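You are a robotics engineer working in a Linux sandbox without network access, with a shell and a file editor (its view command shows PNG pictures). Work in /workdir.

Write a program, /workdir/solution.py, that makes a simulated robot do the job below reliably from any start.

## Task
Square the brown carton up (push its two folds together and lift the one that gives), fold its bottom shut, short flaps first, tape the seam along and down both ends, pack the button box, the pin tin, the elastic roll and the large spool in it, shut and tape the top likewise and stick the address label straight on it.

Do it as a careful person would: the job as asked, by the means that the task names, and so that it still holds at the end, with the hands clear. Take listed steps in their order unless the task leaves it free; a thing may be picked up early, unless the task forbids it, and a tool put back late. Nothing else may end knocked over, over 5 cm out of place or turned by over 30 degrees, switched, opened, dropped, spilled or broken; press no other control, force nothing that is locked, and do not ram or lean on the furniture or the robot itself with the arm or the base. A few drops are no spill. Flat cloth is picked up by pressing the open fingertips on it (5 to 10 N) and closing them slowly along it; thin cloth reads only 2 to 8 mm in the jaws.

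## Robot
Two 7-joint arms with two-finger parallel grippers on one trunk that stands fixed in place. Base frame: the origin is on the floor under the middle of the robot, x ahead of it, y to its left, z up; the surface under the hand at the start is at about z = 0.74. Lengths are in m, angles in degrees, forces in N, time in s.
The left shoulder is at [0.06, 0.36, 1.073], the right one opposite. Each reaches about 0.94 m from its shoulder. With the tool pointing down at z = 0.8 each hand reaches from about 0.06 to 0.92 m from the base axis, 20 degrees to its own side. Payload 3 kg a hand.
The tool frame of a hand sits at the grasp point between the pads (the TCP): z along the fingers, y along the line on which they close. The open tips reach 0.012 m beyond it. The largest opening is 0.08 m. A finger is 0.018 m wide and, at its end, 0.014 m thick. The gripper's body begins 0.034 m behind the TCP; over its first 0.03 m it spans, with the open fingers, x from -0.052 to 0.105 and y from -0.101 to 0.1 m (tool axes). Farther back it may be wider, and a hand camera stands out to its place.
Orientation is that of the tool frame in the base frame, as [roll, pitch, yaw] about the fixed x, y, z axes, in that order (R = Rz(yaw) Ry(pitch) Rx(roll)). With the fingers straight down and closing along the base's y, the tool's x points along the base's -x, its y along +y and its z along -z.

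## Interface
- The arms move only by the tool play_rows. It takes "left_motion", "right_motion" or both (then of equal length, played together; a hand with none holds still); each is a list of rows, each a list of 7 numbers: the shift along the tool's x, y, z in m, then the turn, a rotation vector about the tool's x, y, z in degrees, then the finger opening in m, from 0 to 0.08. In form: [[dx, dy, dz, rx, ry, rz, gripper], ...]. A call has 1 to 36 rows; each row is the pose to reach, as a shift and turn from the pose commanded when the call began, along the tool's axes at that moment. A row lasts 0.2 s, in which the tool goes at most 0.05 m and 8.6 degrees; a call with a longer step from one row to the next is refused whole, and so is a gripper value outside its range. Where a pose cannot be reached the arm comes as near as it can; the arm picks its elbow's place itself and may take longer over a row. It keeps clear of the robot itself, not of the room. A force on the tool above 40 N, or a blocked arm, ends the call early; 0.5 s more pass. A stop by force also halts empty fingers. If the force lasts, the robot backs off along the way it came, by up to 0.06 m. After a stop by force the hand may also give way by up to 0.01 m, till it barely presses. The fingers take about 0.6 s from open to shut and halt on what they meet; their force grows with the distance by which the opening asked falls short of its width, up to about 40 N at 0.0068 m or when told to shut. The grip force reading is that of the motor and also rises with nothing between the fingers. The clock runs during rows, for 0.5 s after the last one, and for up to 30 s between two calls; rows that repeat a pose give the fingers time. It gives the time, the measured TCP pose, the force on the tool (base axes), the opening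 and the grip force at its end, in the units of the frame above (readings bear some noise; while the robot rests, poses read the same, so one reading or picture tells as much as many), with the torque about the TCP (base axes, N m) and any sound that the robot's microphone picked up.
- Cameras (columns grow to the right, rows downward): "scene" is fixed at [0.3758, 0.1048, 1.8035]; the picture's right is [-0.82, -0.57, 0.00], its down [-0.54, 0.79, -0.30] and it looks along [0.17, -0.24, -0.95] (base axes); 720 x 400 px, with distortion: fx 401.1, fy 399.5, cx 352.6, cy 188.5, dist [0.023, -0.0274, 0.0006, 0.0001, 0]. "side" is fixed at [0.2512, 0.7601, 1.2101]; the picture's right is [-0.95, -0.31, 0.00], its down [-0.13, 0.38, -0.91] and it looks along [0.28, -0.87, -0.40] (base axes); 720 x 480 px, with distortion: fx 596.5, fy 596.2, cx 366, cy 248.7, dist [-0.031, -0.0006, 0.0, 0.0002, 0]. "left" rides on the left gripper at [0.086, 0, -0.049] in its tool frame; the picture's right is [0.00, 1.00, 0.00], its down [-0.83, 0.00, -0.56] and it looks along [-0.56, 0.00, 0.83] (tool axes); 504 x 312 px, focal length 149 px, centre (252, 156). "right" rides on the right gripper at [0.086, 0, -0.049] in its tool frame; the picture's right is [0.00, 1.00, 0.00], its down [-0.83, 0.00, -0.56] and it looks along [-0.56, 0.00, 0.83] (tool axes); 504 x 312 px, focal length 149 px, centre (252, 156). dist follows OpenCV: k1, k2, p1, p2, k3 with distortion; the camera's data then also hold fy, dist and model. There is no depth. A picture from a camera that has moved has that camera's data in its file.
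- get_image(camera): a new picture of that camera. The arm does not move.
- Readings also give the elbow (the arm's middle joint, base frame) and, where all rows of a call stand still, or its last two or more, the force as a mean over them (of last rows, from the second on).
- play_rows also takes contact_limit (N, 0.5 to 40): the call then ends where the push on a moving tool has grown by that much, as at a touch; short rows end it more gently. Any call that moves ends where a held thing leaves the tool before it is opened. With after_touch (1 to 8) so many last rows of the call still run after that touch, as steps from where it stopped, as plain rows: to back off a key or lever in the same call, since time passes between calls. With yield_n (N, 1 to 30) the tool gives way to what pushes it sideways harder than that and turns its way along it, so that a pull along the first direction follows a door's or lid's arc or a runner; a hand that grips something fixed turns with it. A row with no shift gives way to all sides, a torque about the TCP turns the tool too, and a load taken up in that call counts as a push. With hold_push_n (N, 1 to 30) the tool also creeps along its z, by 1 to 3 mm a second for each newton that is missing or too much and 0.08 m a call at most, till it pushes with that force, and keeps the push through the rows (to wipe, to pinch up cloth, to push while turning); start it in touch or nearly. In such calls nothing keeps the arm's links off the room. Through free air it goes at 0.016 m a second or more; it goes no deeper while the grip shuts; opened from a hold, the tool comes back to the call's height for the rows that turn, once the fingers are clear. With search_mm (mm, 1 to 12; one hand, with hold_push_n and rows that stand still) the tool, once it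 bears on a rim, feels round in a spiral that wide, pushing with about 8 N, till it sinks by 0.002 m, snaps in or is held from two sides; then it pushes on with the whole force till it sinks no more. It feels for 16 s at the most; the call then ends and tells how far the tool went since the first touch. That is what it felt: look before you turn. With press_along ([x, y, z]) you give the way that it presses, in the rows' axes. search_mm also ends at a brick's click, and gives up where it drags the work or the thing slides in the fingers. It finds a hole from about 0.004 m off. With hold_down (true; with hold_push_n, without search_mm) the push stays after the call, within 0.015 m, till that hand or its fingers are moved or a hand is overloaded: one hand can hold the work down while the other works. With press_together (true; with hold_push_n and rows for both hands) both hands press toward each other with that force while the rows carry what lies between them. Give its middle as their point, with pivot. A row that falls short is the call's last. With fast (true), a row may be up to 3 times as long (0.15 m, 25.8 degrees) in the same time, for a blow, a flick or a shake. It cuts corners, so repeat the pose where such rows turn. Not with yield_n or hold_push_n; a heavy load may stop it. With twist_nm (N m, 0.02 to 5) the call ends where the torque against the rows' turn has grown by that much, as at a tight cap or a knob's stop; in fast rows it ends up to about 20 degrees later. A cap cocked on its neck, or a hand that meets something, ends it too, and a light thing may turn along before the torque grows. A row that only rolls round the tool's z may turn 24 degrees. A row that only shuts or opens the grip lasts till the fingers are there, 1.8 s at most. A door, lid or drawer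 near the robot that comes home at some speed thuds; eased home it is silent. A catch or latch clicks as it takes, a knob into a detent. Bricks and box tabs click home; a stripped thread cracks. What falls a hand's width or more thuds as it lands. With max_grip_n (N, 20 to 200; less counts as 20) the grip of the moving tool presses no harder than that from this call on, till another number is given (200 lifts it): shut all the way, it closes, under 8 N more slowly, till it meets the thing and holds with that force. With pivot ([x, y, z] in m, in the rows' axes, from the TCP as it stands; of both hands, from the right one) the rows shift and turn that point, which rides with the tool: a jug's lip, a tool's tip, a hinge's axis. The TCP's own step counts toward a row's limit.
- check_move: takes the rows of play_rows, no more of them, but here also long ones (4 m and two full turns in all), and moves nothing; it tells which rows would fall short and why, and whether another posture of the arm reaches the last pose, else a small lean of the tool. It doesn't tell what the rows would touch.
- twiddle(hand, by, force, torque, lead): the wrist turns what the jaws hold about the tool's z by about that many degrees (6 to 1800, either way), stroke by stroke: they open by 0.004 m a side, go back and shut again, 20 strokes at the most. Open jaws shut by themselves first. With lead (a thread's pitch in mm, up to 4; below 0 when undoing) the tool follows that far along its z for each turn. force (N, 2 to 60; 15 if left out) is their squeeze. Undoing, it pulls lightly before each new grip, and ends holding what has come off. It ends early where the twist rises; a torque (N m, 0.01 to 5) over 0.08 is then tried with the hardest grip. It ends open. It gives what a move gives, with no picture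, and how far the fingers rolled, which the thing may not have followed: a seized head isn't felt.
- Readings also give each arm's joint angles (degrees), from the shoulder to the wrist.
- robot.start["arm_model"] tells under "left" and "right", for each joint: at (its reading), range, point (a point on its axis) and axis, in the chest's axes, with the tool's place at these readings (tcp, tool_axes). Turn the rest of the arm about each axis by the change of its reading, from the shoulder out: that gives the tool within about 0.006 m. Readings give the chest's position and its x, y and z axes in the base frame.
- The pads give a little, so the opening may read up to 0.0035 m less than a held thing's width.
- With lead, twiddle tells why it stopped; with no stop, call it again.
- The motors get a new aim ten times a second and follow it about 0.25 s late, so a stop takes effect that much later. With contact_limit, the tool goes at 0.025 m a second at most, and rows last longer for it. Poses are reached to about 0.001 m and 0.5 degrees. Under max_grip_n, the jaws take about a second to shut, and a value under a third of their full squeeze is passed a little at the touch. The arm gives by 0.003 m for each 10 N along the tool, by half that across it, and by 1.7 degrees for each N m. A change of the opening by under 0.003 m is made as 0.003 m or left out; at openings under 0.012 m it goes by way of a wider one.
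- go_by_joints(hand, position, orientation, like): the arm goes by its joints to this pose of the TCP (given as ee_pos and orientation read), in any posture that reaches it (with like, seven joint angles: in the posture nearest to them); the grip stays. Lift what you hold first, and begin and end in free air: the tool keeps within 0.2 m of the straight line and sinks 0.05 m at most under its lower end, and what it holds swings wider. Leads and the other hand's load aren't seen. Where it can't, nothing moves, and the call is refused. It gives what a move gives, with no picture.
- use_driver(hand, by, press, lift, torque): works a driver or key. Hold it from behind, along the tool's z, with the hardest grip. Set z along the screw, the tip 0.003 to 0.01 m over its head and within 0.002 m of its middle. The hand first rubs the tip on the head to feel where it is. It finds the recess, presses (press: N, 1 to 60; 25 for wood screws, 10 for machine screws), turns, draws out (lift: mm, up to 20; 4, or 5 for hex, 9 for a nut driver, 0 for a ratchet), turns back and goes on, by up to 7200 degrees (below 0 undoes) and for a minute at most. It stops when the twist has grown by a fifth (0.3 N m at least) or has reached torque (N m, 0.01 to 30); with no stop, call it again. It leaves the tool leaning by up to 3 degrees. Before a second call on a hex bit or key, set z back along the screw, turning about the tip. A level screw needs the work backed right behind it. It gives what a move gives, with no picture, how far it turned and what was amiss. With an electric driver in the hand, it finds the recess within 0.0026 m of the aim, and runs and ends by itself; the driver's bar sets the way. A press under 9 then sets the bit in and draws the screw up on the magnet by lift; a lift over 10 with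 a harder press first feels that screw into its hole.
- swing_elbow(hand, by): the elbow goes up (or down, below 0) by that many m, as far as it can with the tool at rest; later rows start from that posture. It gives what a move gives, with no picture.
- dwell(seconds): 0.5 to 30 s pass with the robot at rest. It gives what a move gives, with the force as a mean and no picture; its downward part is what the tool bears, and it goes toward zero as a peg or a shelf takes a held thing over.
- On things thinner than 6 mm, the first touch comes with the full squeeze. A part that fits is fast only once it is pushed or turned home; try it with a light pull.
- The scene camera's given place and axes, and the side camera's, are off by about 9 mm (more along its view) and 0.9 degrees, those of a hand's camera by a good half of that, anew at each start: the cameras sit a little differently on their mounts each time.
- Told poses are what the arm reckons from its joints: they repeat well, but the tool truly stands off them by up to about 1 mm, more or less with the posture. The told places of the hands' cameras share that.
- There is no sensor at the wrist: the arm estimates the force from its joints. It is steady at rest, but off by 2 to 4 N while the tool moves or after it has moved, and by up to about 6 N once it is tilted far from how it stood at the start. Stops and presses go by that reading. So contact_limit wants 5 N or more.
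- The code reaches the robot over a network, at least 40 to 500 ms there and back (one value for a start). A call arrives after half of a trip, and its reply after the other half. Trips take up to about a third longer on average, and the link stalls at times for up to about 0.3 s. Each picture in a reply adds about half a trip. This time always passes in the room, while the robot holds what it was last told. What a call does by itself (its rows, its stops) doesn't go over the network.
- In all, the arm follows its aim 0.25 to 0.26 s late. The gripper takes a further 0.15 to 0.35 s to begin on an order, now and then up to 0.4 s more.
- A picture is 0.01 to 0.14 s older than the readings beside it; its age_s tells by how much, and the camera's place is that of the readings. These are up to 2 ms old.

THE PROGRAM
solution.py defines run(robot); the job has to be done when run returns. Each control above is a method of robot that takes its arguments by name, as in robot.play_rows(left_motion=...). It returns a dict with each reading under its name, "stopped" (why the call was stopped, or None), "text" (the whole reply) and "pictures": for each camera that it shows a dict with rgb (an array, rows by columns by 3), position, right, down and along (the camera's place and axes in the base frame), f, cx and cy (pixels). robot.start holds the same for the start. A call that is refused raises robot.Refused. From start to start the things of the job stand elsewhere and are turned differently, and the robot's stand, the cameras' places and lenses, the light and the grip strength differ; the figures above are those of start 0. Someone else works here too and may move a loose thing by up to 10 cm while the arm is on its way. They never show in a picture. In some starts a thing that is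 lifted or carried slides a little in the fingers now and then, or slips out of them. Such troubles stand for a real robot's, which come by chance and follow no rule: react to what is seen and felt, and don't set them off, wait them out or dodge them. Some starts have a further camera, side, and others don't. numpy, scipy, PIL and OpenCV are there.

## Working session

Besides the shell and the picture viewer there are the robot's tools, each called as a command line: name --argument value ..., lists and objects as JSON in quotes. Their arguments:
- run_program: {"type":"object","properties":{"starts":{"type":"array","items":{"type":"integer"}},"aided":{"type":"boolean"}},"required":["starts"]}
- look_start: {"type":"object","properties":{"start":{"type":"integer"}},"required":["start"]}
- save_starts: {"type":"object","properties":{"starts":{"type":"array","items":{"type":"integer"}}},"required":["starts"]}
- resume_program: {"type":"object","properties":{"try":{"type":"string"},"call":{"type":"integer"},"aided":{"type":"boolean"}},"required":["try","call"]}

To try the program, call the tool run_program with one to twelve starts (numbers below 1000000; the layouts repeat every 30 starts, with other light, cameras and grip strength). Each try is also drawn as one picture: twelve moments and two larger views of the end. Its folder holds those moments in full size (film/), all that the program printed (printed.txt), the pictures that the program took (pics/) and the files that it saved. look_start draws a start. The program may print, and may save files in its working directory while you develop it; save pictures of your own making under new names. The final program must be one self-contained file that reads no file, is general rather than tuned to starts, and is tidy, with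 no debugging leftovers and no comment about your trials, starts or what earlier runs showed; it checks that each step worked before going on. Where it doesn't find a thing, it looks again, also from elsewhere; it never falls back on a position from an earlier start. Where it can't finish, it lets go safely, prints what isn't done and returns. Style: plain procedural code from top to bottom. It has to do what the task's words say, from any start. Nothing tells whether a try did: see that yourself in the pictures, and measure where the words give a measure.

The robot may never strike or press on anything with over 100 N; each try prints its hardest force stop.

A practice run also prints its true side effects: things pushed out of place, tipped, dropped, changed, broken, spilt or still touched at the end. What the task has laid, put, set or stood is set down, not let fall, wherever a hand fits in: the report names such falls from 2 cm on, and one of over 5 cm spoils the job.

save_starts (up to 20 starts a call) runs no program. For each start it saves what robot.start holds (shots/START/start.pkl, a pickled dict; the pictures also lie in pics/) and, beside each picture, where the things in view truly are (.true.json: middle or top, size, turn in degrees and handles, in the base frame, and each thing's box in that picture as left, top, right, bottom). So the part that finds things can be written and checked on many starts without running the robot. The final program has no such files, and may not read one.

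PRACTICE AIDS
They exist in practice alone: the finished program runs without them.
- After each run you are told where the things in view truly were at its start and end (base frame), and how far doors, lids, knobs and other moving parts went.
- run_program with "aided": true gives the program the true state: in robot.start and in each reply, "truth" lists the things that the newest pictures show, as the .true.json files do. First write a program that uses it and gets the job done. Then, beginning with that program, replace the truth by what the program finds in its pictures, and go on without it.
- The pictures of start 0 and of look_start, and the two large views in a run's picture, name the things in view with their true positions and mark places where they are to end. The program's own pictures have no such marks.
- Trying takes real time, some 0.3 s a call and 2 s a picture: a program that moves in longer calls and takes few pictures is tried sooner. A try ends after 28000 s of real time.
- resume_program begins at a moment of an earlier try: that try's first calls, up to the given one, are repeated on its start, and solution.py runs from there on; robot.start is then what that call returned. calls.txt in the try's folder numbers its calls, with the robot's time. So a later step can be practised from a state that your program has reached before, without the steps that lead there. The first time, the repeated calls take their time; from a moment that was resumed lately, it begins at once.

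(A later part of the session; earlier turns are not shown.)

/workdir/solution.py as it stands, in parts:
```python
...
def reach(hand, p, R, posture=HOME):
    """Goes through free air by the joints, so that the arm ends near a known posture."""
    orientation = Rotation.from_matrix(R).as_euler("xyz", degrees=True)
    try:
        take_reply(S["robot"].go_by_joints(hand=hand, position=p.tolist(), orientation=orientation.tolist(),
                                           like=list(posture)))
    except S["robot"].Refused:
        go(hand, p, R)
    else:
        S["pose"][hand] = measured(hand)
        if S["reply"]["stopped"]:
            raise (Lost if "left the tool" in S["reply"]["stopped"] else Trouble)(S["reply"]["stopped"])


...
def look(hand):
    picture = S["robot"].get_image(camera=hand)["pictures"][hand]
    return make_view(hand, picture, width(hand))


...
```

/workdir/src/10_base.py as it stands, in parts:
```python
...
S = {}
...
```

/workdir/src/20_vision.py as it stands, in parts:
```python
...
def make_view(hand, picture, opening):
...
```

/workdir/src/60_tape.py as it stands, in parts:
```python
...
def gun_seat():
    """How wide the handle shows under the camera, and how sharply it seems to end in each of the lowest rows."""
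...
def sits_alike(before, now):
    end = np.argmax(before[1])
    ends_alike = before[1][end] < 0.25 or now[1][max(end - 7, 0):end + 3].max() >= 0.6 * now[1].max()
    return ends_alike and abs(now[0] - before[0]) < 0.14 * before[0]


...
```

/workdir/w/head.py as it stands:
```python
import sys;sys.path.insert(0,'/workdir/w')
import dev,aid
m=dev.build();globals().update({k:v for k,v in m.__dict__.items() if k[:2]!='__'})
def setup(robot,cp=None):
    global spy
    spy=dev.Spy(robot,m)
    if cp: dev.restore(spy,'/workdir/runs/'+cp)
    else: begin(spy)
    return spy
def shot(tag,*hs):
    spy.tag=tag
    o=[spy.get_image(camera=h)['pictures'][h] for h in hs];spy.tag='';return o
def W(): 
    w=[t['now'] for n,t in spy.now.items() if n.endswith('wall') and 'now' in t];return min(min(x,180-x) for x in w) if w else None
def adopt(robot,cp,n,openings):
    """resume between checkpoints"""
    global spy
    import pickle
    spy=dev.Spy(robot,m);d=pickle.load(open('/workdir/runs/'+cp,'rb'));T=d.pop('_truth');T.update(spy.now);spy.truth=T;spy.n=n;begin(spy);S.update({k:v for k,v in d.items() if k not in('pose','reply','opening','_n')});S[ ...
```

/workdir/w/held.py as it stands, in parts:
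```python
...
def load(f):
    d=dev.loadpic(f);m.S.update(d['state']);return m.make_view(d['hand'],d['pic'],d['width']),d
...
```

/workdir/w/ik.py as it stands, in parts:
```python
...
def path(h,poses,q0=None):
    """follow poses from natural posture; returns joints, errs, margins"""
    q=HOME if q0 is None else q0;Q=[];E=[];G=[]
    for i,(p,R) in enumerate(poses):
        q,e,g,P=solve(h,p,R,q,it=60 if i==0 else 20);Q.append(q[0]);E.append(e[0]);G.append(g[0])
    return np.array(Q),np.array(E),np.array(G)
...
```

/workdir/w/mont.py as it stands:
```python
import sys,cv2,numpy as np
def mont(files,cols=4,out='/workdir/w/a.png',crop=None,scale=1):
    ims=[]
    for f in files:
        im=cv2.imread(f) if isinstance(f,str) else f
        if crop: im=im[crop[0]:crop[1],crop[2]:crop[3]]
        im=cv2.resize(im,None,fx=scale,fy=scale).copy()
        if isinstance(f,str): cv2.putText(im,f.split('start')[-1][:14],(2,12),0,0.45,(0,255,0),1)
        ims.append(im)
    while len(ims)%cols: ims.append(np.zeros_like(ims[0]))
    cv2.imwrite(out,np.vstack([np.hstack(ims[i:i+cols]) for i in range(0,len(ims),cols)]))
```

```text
truly, at the start (base frame, m): brown carton middle [0.617, -0.205, 0.742], turned -44.0 degrees; button box middle [0.599, 0.01, 0.76], turned 71.0 degrees; brown carton inside top [0.586, -0.237, 0.813], turned -44.0 degrees; pin tin middle [0.638, 0.106, 0.758], turned 63.0 degrees; elastic roll middle [0.518, 0.042, 0.76], turned 68.0 degrees; large spool middle [0.557, 0.139, 0.776], turned 68.0 degrees; address label middle [0.797, -0.028, 0.815], turned -103.0 degrees; notions board middle [0.578, 0.074, 0.744], turned 68.0 degrees; brown carton front bottom flap middle [0.557, -0.267, 0.742], turned to 0.0 degrees (shut 90.0, open 0.0);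 brown carton left bottom flap middle [0.538, -0.243, 0.748], turned to 0.0 degrees (shut 90.0, open 0.0); brown carton back bottom flap middle [0.657, -0.364, 0.751], turned to 0.0 degrees (shut 90.0, open 0.0); brown carton left wall middle [0.596, -0.184, 0.748], turned to 2.0 degrees (shut 90.0, open 0.0); brown carton back wall middle [0.717, -0.303, 0.751], turned to 178.0 degrees (shut 90.0, open 0.0); brown carton right bottom flap middle [0.682, -0.383, 0.744], turned to -0.0 degrees (shut 90.0, open 0.0); grey cardigan middle [0.795, 0.209, 0.768], its own corners (two of the hem, then the upper outer ends) [[0.803, 0.283, 0.743], [0.865, 0.13, 0.743], [0.794, 0.155, 0.745], [0.738, 0.211, 0.742]], the middle of its top edge [0.853, 0.237, 0.742], 16% lying open; brown carton left top flap middle [0.653, -0.125, 0.748], turned to 0.0 degrees (shut 90.0, open 0.0)
truly, at the end (base frame, m): brown carton middle [0.604, -0.163, 0.861], turned 178.0 degrees; button box middle [0.599, 0.01, 0.76], turned 71.0 degrees; brown carton inside top [0.601, -0.234, 0.906], turned 178.0 degrees; pin tin middle [0.638, 0.106, 0.758], turned 63.0 degrees; elastic roll middle [0.518, 0.042, 0.76], turned 68.0 degrees; large spool middle [0.557, 0.139, 0.776], turned 68.0 degrees; address label middle [0.797, -0.028, 0.815], turned -103.0 degrees; brown carton right bottom flap middle [0.533, -0.233, 0.909], turned to 88.4 degrees (shut 90.0, open 0.0); brown carton front bottom flap middle [0.603, -0.191, 0.934], turned to 53.2 degrees (shut 90.0, open 0.0); brown carton back bottom flap middle [0.595, -0.277, 0.934], turned to 53.2 degrees (shut 90.0, open 0.0); brown carton right wall middle [0.497, -0.231, 0.861], turned to 88.0 degrees (shut 90.0, open 0.0); brown carton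 left bottom flap middle [0.665, -0.235, 0.909], turned to 88.4 degrees (shut 90.0, open 0.0); brown carton back wall middle [0.594, -0.306, 0.861], turned to 92.0 degrees (shut 90.0, open 0.0); brown carton left wall middle [0.701, -0.238, 0.861], turned to 88.0 degrees (shut 90.0, open 0.0); brown carton right top flap middle [0.497, -0.231, 0.779], turned to -0.0 degrees (shut 90.0, open 0.0); red tape gun middle [0.64, -0.612, 0.769], turned 26.0 degrees
truly, parts that move: brown carton front bottom flap turns from 90 (shut) to 0 (open) degrees: 0 at the start, 0 to 90.4 on the way, 53.2 at the end; brown carton left bottom flap turns from 90 (shut) to 0 (open) degrees: 0 at the start, 0 to 150.1 on the way, 88.4 at the end; brown carton back bottom flap turns from 90 (shut) to 0 (open) degrees: 0 at the start, -1.2 to 90.4 on the way, 53.2 at the end; brown carton left wall turns from 90 (shut) to 0 (open) degrees: 2 at the start, 2 to 135 on the way, 88 at the end; brown carton back wall turns from 90 (shut) to 0 (open) degrees: 178 at the start, 45 to 178 on the way, 92 at the end; brown carton right bottom flap turns from 90 (shut) to 0 (open) degrees: -0 at the start, -0 to 148.7 on the way, 88.4 at the end; brown carton left top flap turns from 90 (shut) to 0 (open) degrees: 0 at the start, 0 to 0 on the way, 0 at the end; brown carton back top flap turns from 90 (shut) to 0 (open) degrees: 0 at the start, -0.4 to 3.1 on the way, 3.1 at the end
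Stopped: the tape gun keeps slipping. Not done: taping its bottom, turning it upright, packing, standing its flaps up, folding its top shut, taping its top, labelling.

start 195: the program ran to its end; ended at 1044 s after 517 calls; force stops 0; side effects: button box was let fall 4 cm into its place; pin tin was let fall 3 cm into its place; elastic roll was let fall 3 cm into its place; picture: runs/122_start195/film.png
truly, at the start (base frame, m): brown carton middle [0.63, -0.15, 0.742], turned -90.0 degrees; button box middle [0.546, 0.152, 0.76], turned -87.0 degrees; brown carton inside top [0.585, -0.15, 0.813], turned -90.0 degrees; pin tin middle [0.546, 0.048, 0.758], turned -95.0 degrees; elastic roll middle [0.634, 0.152, 0.76], turned -90.0 degrees; large spool middle [0.634, 0.048, 0.776], turned -90.0 degrees; address label middle [0.769, 0.07, 0.815], turned -90.0 degrees; brown carton back bottom flap middle [0.544, -0.29, 0.751], turned to 0.0 degrees (shut 90.0, open 0.0); brown carton back wall middle [0.63, -0.29, 0.751], turned to 178.0 degrees (shut 90.0, open 0.0); brown carton right bottom flap middle [0.548, -0.32, 0.744], turned to -0.0 degrees (shut 90.0, open 0.0); brown carton front bottom flap middle [0.544, -0.15, 0.742], turned to 0.0 degrees (shut 90.0, open 0.0); brown carton left bottom flap middle [0.548, -0.12, 0.748], turned to 0.0 degrees (shut 90.0, open 0.0); notions board middle [0.59, 0.1, 0.744], turned -90.0 degrees; brown carton left wall middle [0.63, -0.12, 0.748], turned to 2.0 degrees (shut 90.0, open 0.0); brown carton back top flap middle [0.716, -0.29, 0.751], turned to 0.0 degrees (shut 90.0, open 0.0); brown carton front top flap middle [0.716, -0.15, 0.742], turned to 0.0 degrees (shut 90.0,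 open 0.0)
truly, at the end (base frame, m): brown carton middle [0.612, -0.119, 0.792], turned -3.0 degrees; button box middle [0.669, -0.185, 0.759], turned -4.0 degrees; brown carton inside top [0.608, -0.191, 0.748], turned -3.0 degrees; pin tin middle [0.55, -0.179, 0.757], turned 175.0 degrees; elastic roll middle [0.603, -0.215, 0.757], turned -70.0 degrees; large spool middle [0.611, -0.167, 0.771], turned -93.0 degrees; address label middle [0.609, -0.193, 0.845], turned -92.0 degrees; red tape gun middle [0.661, -0.521, 0.769], turned 10.0 degrees; notions board middle [0.59, 0.1, 0.744], turned -90.0 degrees; brown carton front top flap middle [0.61, -0.155, 0.843], turned to 90.3 degrees (shut 90.0, open 0.0); brown carton back top flap middle [0.609, -0.227, 0.843], turned to 90.2 degrees (shut 90.0, open 0.0); label feeder middle [0.795, 0.07, 0.777], turned -90.0 degrees; brown carton back wall middle [0.607, -0.263, 0.792], turned to 91.1 degrees (shut 90.0, open 0.0); brown carton left top flap middle [0.543, -0.187, 0.839], turned to 89.9 degrees (shut 90.0, open 0.0); grey cardigan middle [0.795, 0.309, 0.768], its own corners (two of the hem, then the upper outer ends) [[0.803, 0.383, 0.743], [0.865, 0.23, 0.743], [0.794, 0.255, 0.745], [0.738, 0.311, 0.742]], the middle of its top edge [0.852, 0.337, 0.742], 16% lying open; orange shorts middle [0.775, -0.744, 0.782], its own corners (two of the hem, then the upper outer ends) [[0.727, -0.717, 0.741], [0.762, -0.801, 0.741], [0.813, -0.769, 0.744], [0.812, -0.719, 0.741]], the middle of its top edge [0.849, -0.725, 0.742], 19% lying open
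truly, parts that move: brown carton back bottom flap turns from 90 (shut) to 0 (open) degrees: 0 at the start, -0.8 to 90.4 on the way, 90 at the end; brown carton back wall turns from 90 (shut) to 0 (open) degrees: 178 at the start, 45.3 to 178 on the way, 91.1 at the end; brown carton right bottom flap turns from 90 (shut) to 0 (open) degrees: -0 at the start, -0 to 151.7 on the way, 89.7 at the end; brown carton front bottom flap turns from 90 (shut) to 0 (open) degrees: 0 at the start, 0 to 90.3 on the way, 90 at the end; brown carton left bottom flap turns from 90 (shut) to 0 (open) degrees: 0 at the start, 0 to 153.6 on the way, 89.7 at the end; brown carton left wall turns from 90 (shut) to 0 (open) degrees: 2 at the start, 2 to 134.7 on the way, 88.9 at the end; brown carton back top flap turns from 90 (shut) to 0 (open) degrees: 0 at the start, -153 to 90.4 on the way, 90.2 at the end; brown carton front top flap turns from 90 (shut) to 0 (open) degrees: 0 at the start, -149.7 to 90.4 on the way, 90.3 at the end
```

```bash
cd /workdir; for s in 179 183 184; do echo == $s; tail -n 45 runs/122_start$s/calls.txt | sed 's/play_rows/p/;s/get_image/I/;s/go_by_joints/J/' | tr '\n' ';'; echo; ls runs/122_start$s/pics/*.png | xargs -n1 basename | tail -n 24 | tr '\n' ' '; echo; done; sed -n '/^def on_flap/,/^def holding_pose/p;/^def crease_short/,/^def swing_round/p;/^def gun_grip/,/^def seam_is_taped/p;/^def fold_shut/,/^def tape_shut/p' solution.py
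```

```text
== 179
43 85.2 s p;44 88.6 s p;45 90.8 s p;46 93.3 s J;47 95.9 s J;48 96.0 s I;49 96.2 s I;50 101.0 s p;51 102.0 s p;52 103.8 s p;53 104.8 s p;54 109.5 s p;55 110.9 s p;56 112.6 s p;57 114.0 s p;58 115.8 s p;59 118.9 s J;60 122.7 s J;61 122.8 s I;62 122.9 s I;63 125.6 s p;64 131.8 s p;65 135.1 s p;66 137.7 s p;67 139.2 s J;68 140.5 s J;69 140.6 s I;70 141.0 s I;71 143.6 s p;72 145.5 s p;73 147.3 s p;74 148.9 s p;75 150.2 s p;76 151.6 s p;77 152.4 s p;78 154.4 s dwell;79 155.8 s p;80 157.9 s p;81 159.5 s p;82 161.2 s p;83 162.5 s p;84 163.8 s p;85 164.6 s p;86 166.0 s p;87 167.9 s p;
000_left.png 000_right.png 000_scene.png 000_side.png 002_left.png 003_right.png 006_left.png 007_right.png 009_left.png 010_right.png 013_left.png 014_right.png 016_left.png 017_right.png 023_left.png 026_left.png 037_left.png 038_right.png 061_left.png 062_right.png 078_left.png 079_right.png 088_left.png 089_right.png 
== 183
8 10.0 s I;9 10.7 s I;10 24.3 s p;11 24.6 s I;12 25.4 s I;13 29.0 s p;14 29.4 s I;15 30.2 s I;16 38.1 s p;17 40.0 s J;18 43.3 s J;19 44.6 s p;20 45.0 s I;21 47.4 s p;22 47.8 s I;23 49.2 s p;24 51.4 s p;25 53.1 s p;26 56.7 s p;27 58.2 s p;28 61.9 s p;29 63.0 s J;30 64.7 s J;31 65.1 s I;32 65.8 s I;33 70.8 s p;34 72.6 s p;35 74.3 s p;36 76.9 s p;37 82.2 s p;38 84.3 s p;39 86.0 s p;40 87.8 s p;41 90.3 s p;42 92.7 s p;43 94.6 s p;44 97.1 s p;45 99.6 s p;46 101.5 s p;47 103.2 s p;48 104.9 s p;49 107.1 s p;50 110.8 s p;51 112.9 s p;52 116.5 s p;
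000_left.png 000_right.png 000_scene.png 000_side.png 002_left.png 003_right.png 006_left.png 007_right.png 009_left.png 010_right.png 013_left.png 014_right.png 016_left.png 018_right.png 025_left.png 027_left.png 039_left.png 040_right.png 
== 184
180 383.6 s p;181 388.4 s p;182 391.2 s p;183 393.4 s p;184 395.0 s p;185 396.2 s J;186 397.6 s p;187 397.8 s I;188 399.9 s p;189 400.1 s I;190 401.5 s p;191 402.9 s p;192 405.2 s p;193 405.4 s I;194 409.9 s p;195 414.0 s p;196 417.8 s p;197 418.0 s I;198 422.4 s p;199 427.1 s p;200 429.9 s p;201 432.1 s p;202 433.7 s p;203 434.8 s J;204 436.2 s p;205 436.4 s I;206 438.2 s p;207 438.4 s I;208 439.8 s p;209 441.3 s p;210 443.7 s p;211 443.9 s I;212 448.4 s p;213 452.5 s p;214 456.4 s p;215 456.6 s I;216 461.1 s p;217 465.9 s p;218 468.8 s p;219 470.8 s p;220 472.5 s p;221 474.0 s p;222 475.9 s p;223 477.4 s p;224 479.9 s p;
147_left.png 148_right.png 160_left.png 161_right.png 164_right.png 167_right.png 171_right.png 176_right.png 185_right.png 187_right.png 191_right.png 196_right.png 205_right.png 207_right.png 211_right.png 216_right.png 225_right.png 227_right.png 231_right.png 236_right.png 245_right.png 247_right.png 251_right.png 255_right.png 
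def on_flap(hinge, outward, angle, radius, R, gap=0.0, opening=0.0):
    """The leading fingertip on the outer face of a flap that is turned in by angle, radius from its hinge."""
    s, c = np.sin(np.radians(angle)), np.cos(np.radians(angle))
    along, normal = Z * c - outward * s, outward * c + Z * s
    corners = fingertips(R, opening)
    leading = corners.mean(0) - np.sign(R[:, 1] @ outward) * opening / 2 * R[:, 1]
    return (hinge + along * (radius - leading @ along)
            + normal * (CARD / 2 + gap - (corners @ normal).min()), R, opening)


def fold_short_flaps(height):
    """Folds in the two short flaps, on the left and the right, together, so that the carton stays put."""
    middle, yaw, hinge_height = S["carton"], S["carton"][2] - 90, TABLE + height - 0.004

    def pose(angle, gap=0.0, rise=0.0):
        poses = {}
        for hand in HANDS:
            outward = SIDE[hand] * heading(yaw + 90)
            R = rot(heading(yaw), -SIDE[hand] * 48) @ down(yaw)
            poses[hand] = on_flap(at(middle, hinge_height + rise) + outward * HALF_LONG, outward, angle, 0.045, R, gap)
        return poses

    both([pose(0, 0.04, 0.09), pose(0, 0.02)])
    both([pose(a) for a in np.linspace(0, 105, 16)], step=0.007, hold=5)
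    both([pose(a) for a in np.linspace(105, 40, 7)] + [pose(30, 0.02, 0.03), pose(0, 0.04, 0.09)], step=0.02)


# Where the left hand holds the long flaps down: along and across the seam, and how it points.
ON_SEAM, BESIDE_SEAM = (-0.062, 0, -47, 40), (0.0, 0.055, -90, 35)


def holding_pose(height, along, across, direction, slope, rise):
def crease_short_flaps(height, tighter=0.0):
    """Bends each short flap far in, between the right fingers astride its wall, so that it stays down."""
    middle, yaw, hinge_height = S["carton"], wrap(S["carton"][2] - 140, 180) + 50, TABLE + height - 0.004
    across, R = heading(yaw + 90), down(yaw)
    go("right", at(middle - 0.036 * heading(yaw), hinge_height + 0.12), R, 0.042)
    for side in (1, -1):
        wall = middle + side * HALF_LONG * across - 0.036 * heading(yaw)
        astride, low = wall - side * 0.011 * across, hinge_height - 0.014
        go("right", at(astride, hinge_height + 0.065), R, 0.042)
        go("right", at(astride, low + 0.016), step=0.012)
        go("right", at(astride, low), step=0.005, hold=1)
        for inward, opening in ((0.013, 0.03), (0.007 - tighter / 2, 0.018 - tighter)):
            go("right", at(wall - side * inward * across, low), opening=opening, hold=3, may_stop=True)
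        wait(1.5)
        go("right", at(astride, low), opening=0.042, hold=3)
        go("right", at(astride, hinge_height + 0.065), step=0.02)


def swing_round(height, goal, way=Y):
def gun_grip(form, rise):
    return placed(HANDLE[form][0] + rise * Z, S[form]), down(S[form][2])


def rolled(p, R, steps):
    """Waypoints that raise the hand from a pose and roll it about the gun's handle, by each (rise, angle)."""
    return [(p + rise * Z, rot(-R[:, 0], angle) @ R) for rise, angle in steps]


def taping_place(height):
    """Where the carton is taped: turned so that the gun reaches both ends, its handle clear of the shoulder."""
    x, y, _ = S["tape spot"]
    nearest = 0.565 if height == BOTTOM_UP else min(S["edge"] + 0.243, 0.53 + 1.2 * (-0.2 - y))
    square_at = 0.601 if height == BOTTOM_UP else 0.579
    x = max(x, nearest)
    return vec(x, y, min(13 - 170 * max(0, -0.2 - y), (square_at - x) / 0.0036))


def gun_carry_pose():
    return at(S["tape spot"] + vec(-0.08, -0.2, 0), 1.08), rot(X, 90) @ down(0)


def gun_pose(height, s, rise, swing):
    """The roller s beyond the carton's middle and rise over its top, the gun swung away by swing."""
    across = heading(S["carton"][2] + 90)
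    R = rot(across, -swing) @ frame(across, Z)
    return placed(vec(s, 0, height + CARD / 2 + rise), S["carton"]) - R @ ROLLER, R


def gun_seat():
    """How wide the handle shows under the camera, and how sharply it seems to end in each of the lowest rows."""
    view = look("right")
    red = view["maps"][map_of("red"), :, 130:375] > 0
    middle = 130 + int(np.median(np.r_[np.nonzero(red[170:215])[1], 122]))
    tone = np.log(cv2.GaussianBlur(view["rgb"], (0, 0), 0.8) + 10)
    steps = abs(tone[-75:] - tone[-77:-2]).max(2)
    only_narrow = np.median(steps[:, middle - 110:middle + 110], 1) < 0.08
    return red[20:120].sum(1).mean(), np.median(steps[:, middle - 12:middle + 13], 1) * only_narrow


def sits_alike(before, now):
    end = np.argmax(before[1])
    ends_alike = before[1][end] < 0.25 or now[1][max(end - 7, 0):end + 3].max() >= 0.6 * now[1].max()
    return ends_alike and abs(now[0] - before[0]) < 0.14 * before[0]


def grip_gun(form):
    """Comes down on the handle and shuts the fingers. Tells whether they hold it; if not, they are clear again."""
    size = HANDLE[form][1]
    go("right", *gun_grip(form, 0.045), size + 0.028, step=0.02)
    if not go("right", *gun_grip(form, 0), step=0.015, hold=1, may_stop=True):
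        go("right", opening=0.0, hold=5)
        if abs(width("right") - size) < 0.2 * size:
            return True
        go("right", opening=size + 0.028, hold=4)
    shift("right", 0.1 * Z)
    return False


def tip_gun(form):
    """Draws the gun to its place by the handle and tips it a quarter over, towards lying on its plate."""
    if grip_gun(form):
        (aside, tilt, back), home = TIPPING[form], S["tape gun"]
        p, R = placed(HANDLE[form][0] + aside * Y, home), down(home[2])
        move(right=[(place_of("right") + 0.012 * Z, None)] + rolled(p, R, [(0.012, 0)] + tilt),
             step=0.008, turn=3, hold=1, may_stop=True)
        go("right", opening=0.075, hold=4)
        if back:
            move(right=rolled(p - 0.014 * R[:, 1], R, back), step=0.008, turn=4, may_stop=True)
        shift("right", -0.06 * turn_of("right")[:, 2], step=0.01, may_stop=True)


def find_lost_gun():
    """Looks for the gun, and lays it on its plate if it has come to lie otherwise."""
    S["picked"].pop("right", None)
    for _ in range(5):
        form = look_around("right", "tape gun")
        if form != "tape gun":
            form = close_in("right", form, gun_grip, (0.2, 0.13))
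        if form == "tape gun":
            return
        tip_gun(form)
    raise Trouble("the tape gun does not lie down flat")


def take_gun():
    """Grips the gun and lifts it. Returns how it sat in the fingers.

    Lying flat, the heavy head twists the handle between the pads, so the hand starts gently and rolls over at once.
    """
    for _ in range(4):
        if close_in("right", "tape gun", gun_grip, (0.16, 0.07)) != "tape gun":
            find_lost_gun()
        elif grip_gun("tape gun"):
            seat = gun_seat()
            S["tape gun"] = S.setdefault("gun's place", S["tape gun"])
            S["picked"]["right"] = gun_grip("tape gun", 0)
            move(right=rolled(*S["pose"]["right"], ((0.004, 0), (0.019, 12), (0.049, 32), (0.089, 52))),
                 step=0.005, turn=4)
            return seat
    raise Trouble("the tape gun's handle does not come between the fingers")


def bring_gun(height):
    """Brings the gun to the carton's far wall, and grips it anew if it has slid in the fingers on the way."""
    for _ in range(5):
        way = [gun_carry_pose(), gun_pose(height, 0.1, 0.13, 30), gun_pose(height, END + 0.04, 0.06, -12)]
        try:
            seat = take_gun()
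            move(right=way[0], step=0.02)
            move(right=way[1:], step=0.03)
            if sits_alike(seat, gun_seat()):
                return
            move(right=way[::-1], step=0.03)
            put_back("right")
        except Lost:
            find_lost_gun()
            see_held_carton(height)
    raise Trouble("the tape gun keeps slipping")


def seam_is_taped(views, height):
def fold_shut(height):
    fold_short_flaps(height)
    see_carton(carton(height, 0, 50))
    for _ in range(3):
        crease_short_flaps(height)
        views = see_carton(carton(height, 0, 85))
        if flap_angles(views, height, 0, 85, X).min() >= 78:
            break
    else:
        raise Trouble("the short flaps do not stay down")
    swing_to(height, 85, taping_place(height))
    shut_long_flaps(height)


def tape_shut(height):
```

View /workdir/runs/122_start184/film.png

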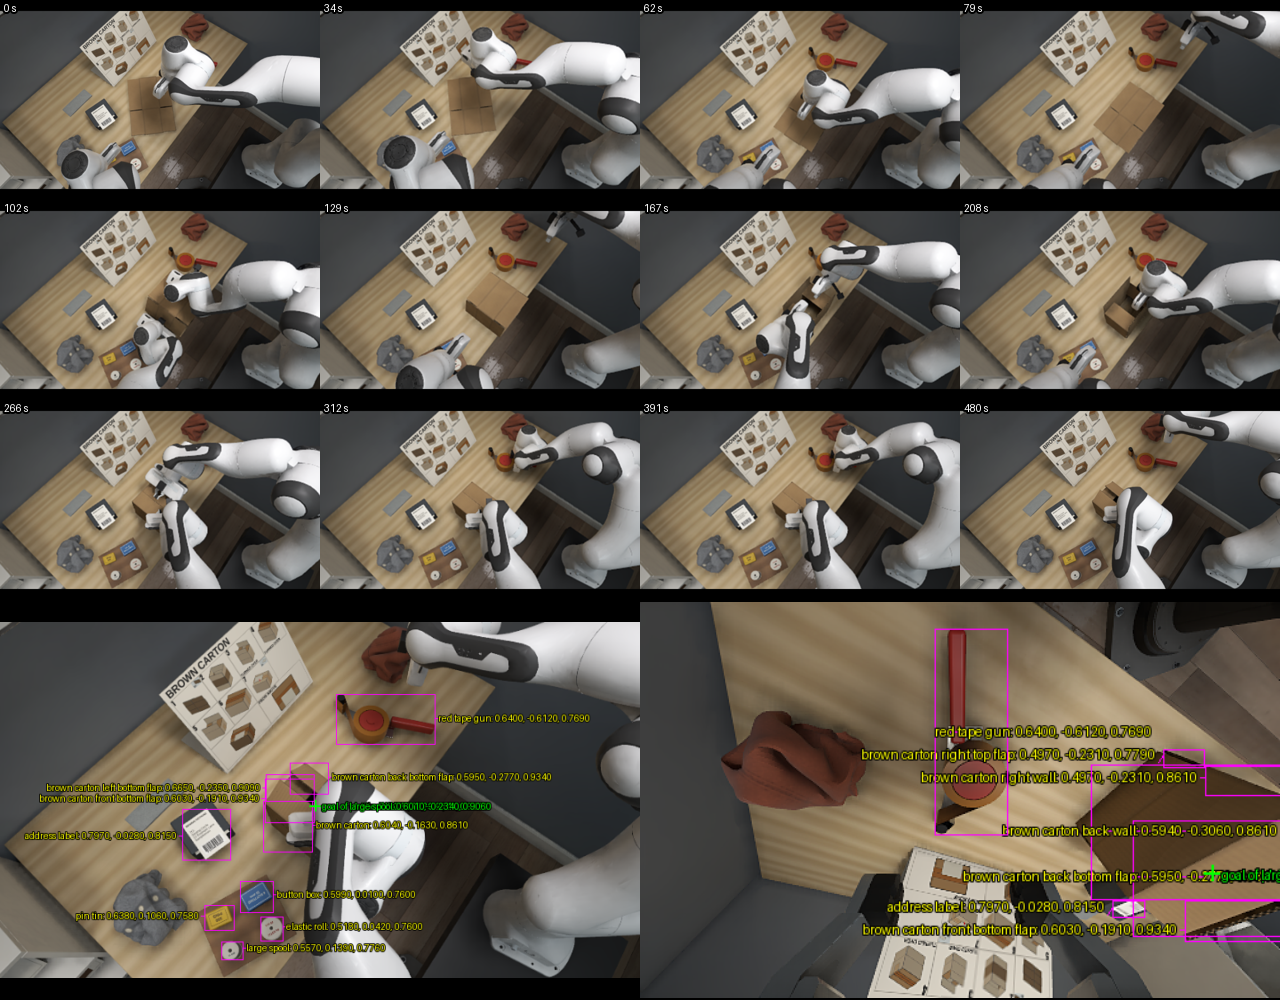

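View /workdir/runs/122_start179/film.png

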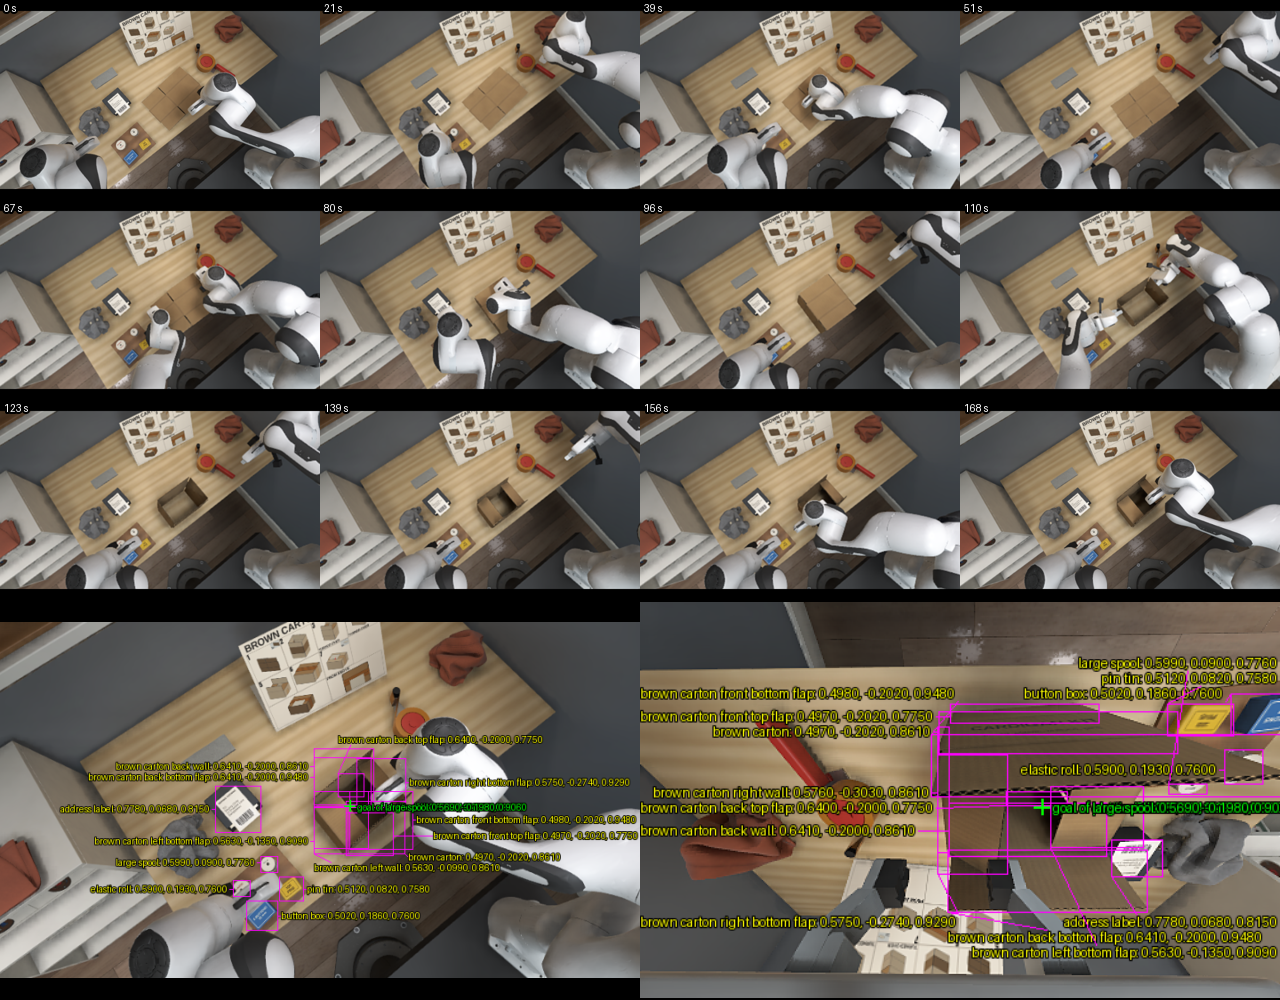

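```bash
cd /workdir; cat > w/t184.py <<'E'
import sys,json,pickle,numpy as np,cv2
sys.path.insert(0,'/workdir/w')
from head import *
from mont import mont
d=pickle.load(open('runs/117_start165/cp_1.pkl','rb'));S.update(d)
P='runs/122_start184/pics/'
def V(f,h):
    p=json.load(open(f+'.json'));p['rgb']=np.ascontiguousarray(cv2.imread(f+'.png')[:,:,::-1]);return make_view(h,p,0.026)
fs=[]
for a,b in ((171,176),(191,196),(211,216),(231,236),(251,255)):
    o=[]
    for k in (a,b):
        m.look=lambda h:V(P+'%d_right'%k,'right');o.append(m.gun_seat());fs.append(P+'%d_right.png'%k)
    print([(int(r[0]),int(np.argmax(r[1])),round(float(r[1].max()),2)) for r in o],m.sits_alike(*o))
mont(fs[:6],cols=2,out='w/a.png',scale=1.3)
E
python w/t184.py; grep -n "crease_short_flaps" solution.py; sed -n '/^def shut_long_flaps/,/^def crease_short/p' solution.py; cat > solution.py <<'E'
def run(robot):
    r=robot.start
    print(r['left_force'],r['right_force'],r['right_ee_pos'],r['right_orientation'],r['right_width'],r['stopped'])
E
```

```text
[(105, 65, 0.79), (136, 63, 0.39)] False
[(114, 64, 0.76), (135, 62, 0.36)] False
[(111, 67, 0.82), (132, 65, 0.33)] False
[(100, 66, 0.74), (140, 65, 0.35)] False
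[(105, 65, 0.81), (129, 64, 0.39)] False
1177:        crease_short_flaps(height, tighter)
1215:def crease_short_flaps(height, tighter=0.0):
1836:        crease_short_flaps(height)
def shut_long_flaps(height):
    """Folds in both long flaps and leaves the left hand astride the seam, holding them down.

    A finger that slid on a flap would drag the carton, so one finger stays put while the other reaches over the seam.
    """
    def astride(rise):
        return holding_pose(height, *ON_SEAM, rise)

    def spread(opening):
        p, R, wide = astride(0.002)
        tilted = R @ rot(Z, -6)
        return p - (wide / 2 + 0.007) * R[:, 1] + (opening / 2 + 0.007) * tilted[:, 1], tilted, opening

    def sweep(angle, gap=0.0, rise=0.0):
        hinge = placed(vec(-0.042, HALF_SHORT, height + rise), S["carton"])
        return on_flap(hinge, heading(S["carton"][2] + 90), angle, 0.051, spread(0)[1], gap)

    for _ in range(3):
        fold_long_flaps(height)
        move(left=[on_long_flap("left", height, a) for a in (80, 60, 40, 20)]
             + [on_long_flap("left", height, 0, 0.05, 0.1)], step=0.02)
        reach("left", *sweep(0, 0.04, 0.1)[:2], (41, 34, -2, 111, 126, 19, -2))
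        move(left=[sweep(10, 0.02, 0.02), sweep(20, 0.005)])
        move(left=[sweep(a) for a in range(25, 90, 8)] + [spread(0.0)]
             + [spread(opening) for opening in np.linspace(0.012, 0.06, 13)] + [astride(0.002), astride(-0.01)],
             step=0.007, hold=1)
        move(right=[on_long_flap("right", height, 90, 0.02), on_long_flap("right", height, 0, 0.05, 0.1)], step=0.02)
        see_held_carton(height)
        if np.linalg.norm(astride(-0.01)[0] - place_of("left")) < 0.02:
            return
        see_carton(carton(height, 25, 85))
    raise Trouble("the left fingers do not come to lie on both long flaps")


def crease_short_flaps(height, tighter=0.0):
```

resume_program --try "122_start183" --call 37

```text
start 183: the program ran to its end; ended at 82 s after 0 calls; force stops 0; side effects: np carton right is still touched; np carton left is still touched; picture: runs/123_start183/film.png
truly, at the start (base frame, m): brown carton middle [0.576, -0.046, 0.742], turned -81.0 degrees; button box middle [0.533, 0.181, 0.76], turned 63.0 degrees; brown carton inside top [0.532, -0.052, 0.813], turned -81.0 degrees; pin tin middle [0.586, 0.271, 0.758], turned 55.0 degrees; elastic roll middle [0.458, 0.226, 0.76], turned 60.0 degrees; large spool middle [0.51, 0.315, 0.776], turned 60.0 degrees; address label middle [0.735, 0.158, 0.815], turned -95.0 degrees; notions board middle [0.522, 0.248, 0.744], turned 60.0 degrees; brown carton back top flap middle [0.682, -0.171, 0.751], turned to 0.0 degrees (shut 90.0, open 0.0); brown carton back wall middle [0.597, -0.184, 0.751], turned to 178.0 degrees (shut 90.0, open 0.0); brown carton back bottom flap middle [0.512, -0.197, 0.751], turned to 0.0 degrees (shut 90.0, open 0.0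); grey cardigan middle [0.745, 0.359, 0.768], its own corners (two of the hem, then the upper outer ends) [[0.753, 0.433, 0.743], [0.815, 0.28, 0.743], [0.744, 0.305, 0.745], [0.688, 0.361, 0.742]], the middle of its top edge [0.802, 0.387, 0.742], 16% lying open; brown carton front top flap middle [0.661, -0.032, 0.742], turned to 0.0 degrees (shut 90.0, open 0.0); red tape gun middle [0.591, -0.439, 0.769], turned 26.0 degrees; brown carton left top flap middle [0.653, -0.003, 0.748], turned to 0.0 degrees (shut 90.0, open 0.0); brown carton left wall middle [0.571, -0.016, 0.748], turned to 2.0 degrees (shut 90.0, open 0.0)
truly, at the end (base frame, m): brown carton middle [0.503, -0.095, 0.742], turned -91.0 degrees; button box middle [0.533, 0.181, 0.76], turned 63.0 degrees; brown carton inside top [0.459, -0.094, 0.813], turned -91.0 degrees; pin tin middle [0.586, 0.271, 0.758], turned 55.0 degrees; elastic roll middle [0.458, 0.226, 0.76], turned 60.0 degrees; large spool middle [0.51, 0.315, 0.776], turned 60.0 degrees; address label middle [0.735, 0.158, 0.815], turned -95.0 degrees; brown carton left wall middle [0.504, -0.056, 0.779], turned to 29.1 degrees (shut 90.0, open 0.0); brown carton right wall middle [0.5, -0.257, 0.776], turned to 29.1 degrees (shut 90.0, open 0.0); brown carton left bottom flap middle [0.422, -0.054, 0.779], turned to 0.0 degrees (shut 90.0, open 0.0); brown carton back wall middle [0.501, -0.218, 0.814], turned to 150.9 degrees (shut 90.0, open 0.0); brown carton right top flap middle [0.582, -0.259, 0.776], turned to -0.0 degrees (shut 90.0, open 0.0); brown carton left top flap middle [0.587, -0.057, 0.779], turned to 0.0 degrees (shut 90.0, open 0.0); brown carton right bottom flap middle [0.418, -0.256, 0.776], turned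 to -0.0 degrees (shut 90.0, open 0.0); brown carton front bottom flap middle [0.417, -0.093, 0.742], turned to 0.1 degrees (shut 90.0, open 0.0); brown carton back top flap middle [0.587, -0.219, 0.814], turned to 0.0 degrees (shut 90.0, open 0.0)
truly, parts that move: brown carton back top flap turns from 90 (shut) to 0 (open) degrees: 0 at the start, 0 to 0 on the way, 0 at the end; brown carton back wall turns from 90 (shut) to 0 (open) degrees: 178 at the start, 150.9 to 178 on the way, 150.9 at the end; brown carton back bottom flap turns from 90 (shut) to 0 (open) degrees: 0 at the start, 0 to 0 on the way, 0 at the end; brown carton front top flap turns from 90 (shut) to 0 (open) degrees: 0 at the start, 0 to 0 on the way, 0 at the end; brown carton left top flap turns from 90 (shut) to 0 (open) degrees: 0 at the start, 0 to 0 on the way, 0 at the end; brown carton left wall turns from 90 (shut) to 0 (open) degrees: 2 at the start, 2 to 29.1 on the way, 29.1 at the end; brown carton left bottom flap turns from 90 (shut) to 0 (open) degrees: 0 at the start, 0 to 0 on the way, 0 at the end; brown carton front bottom flap turns from 90 (shut) to 0 (open) degrees: 0 at the start, 0 to 0.1 on the way, 0.1 at the end
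[-0.7, 12.9, -1.4] [0.5, -11.6, 1.3] [0.5004, -0.3266, 0.8176] [-180.0, -8.1, -90.3] 0.0 None
```

```bash
cd /workdir; cp old/solution_116.py solution.py
```

```text
(no output)
```

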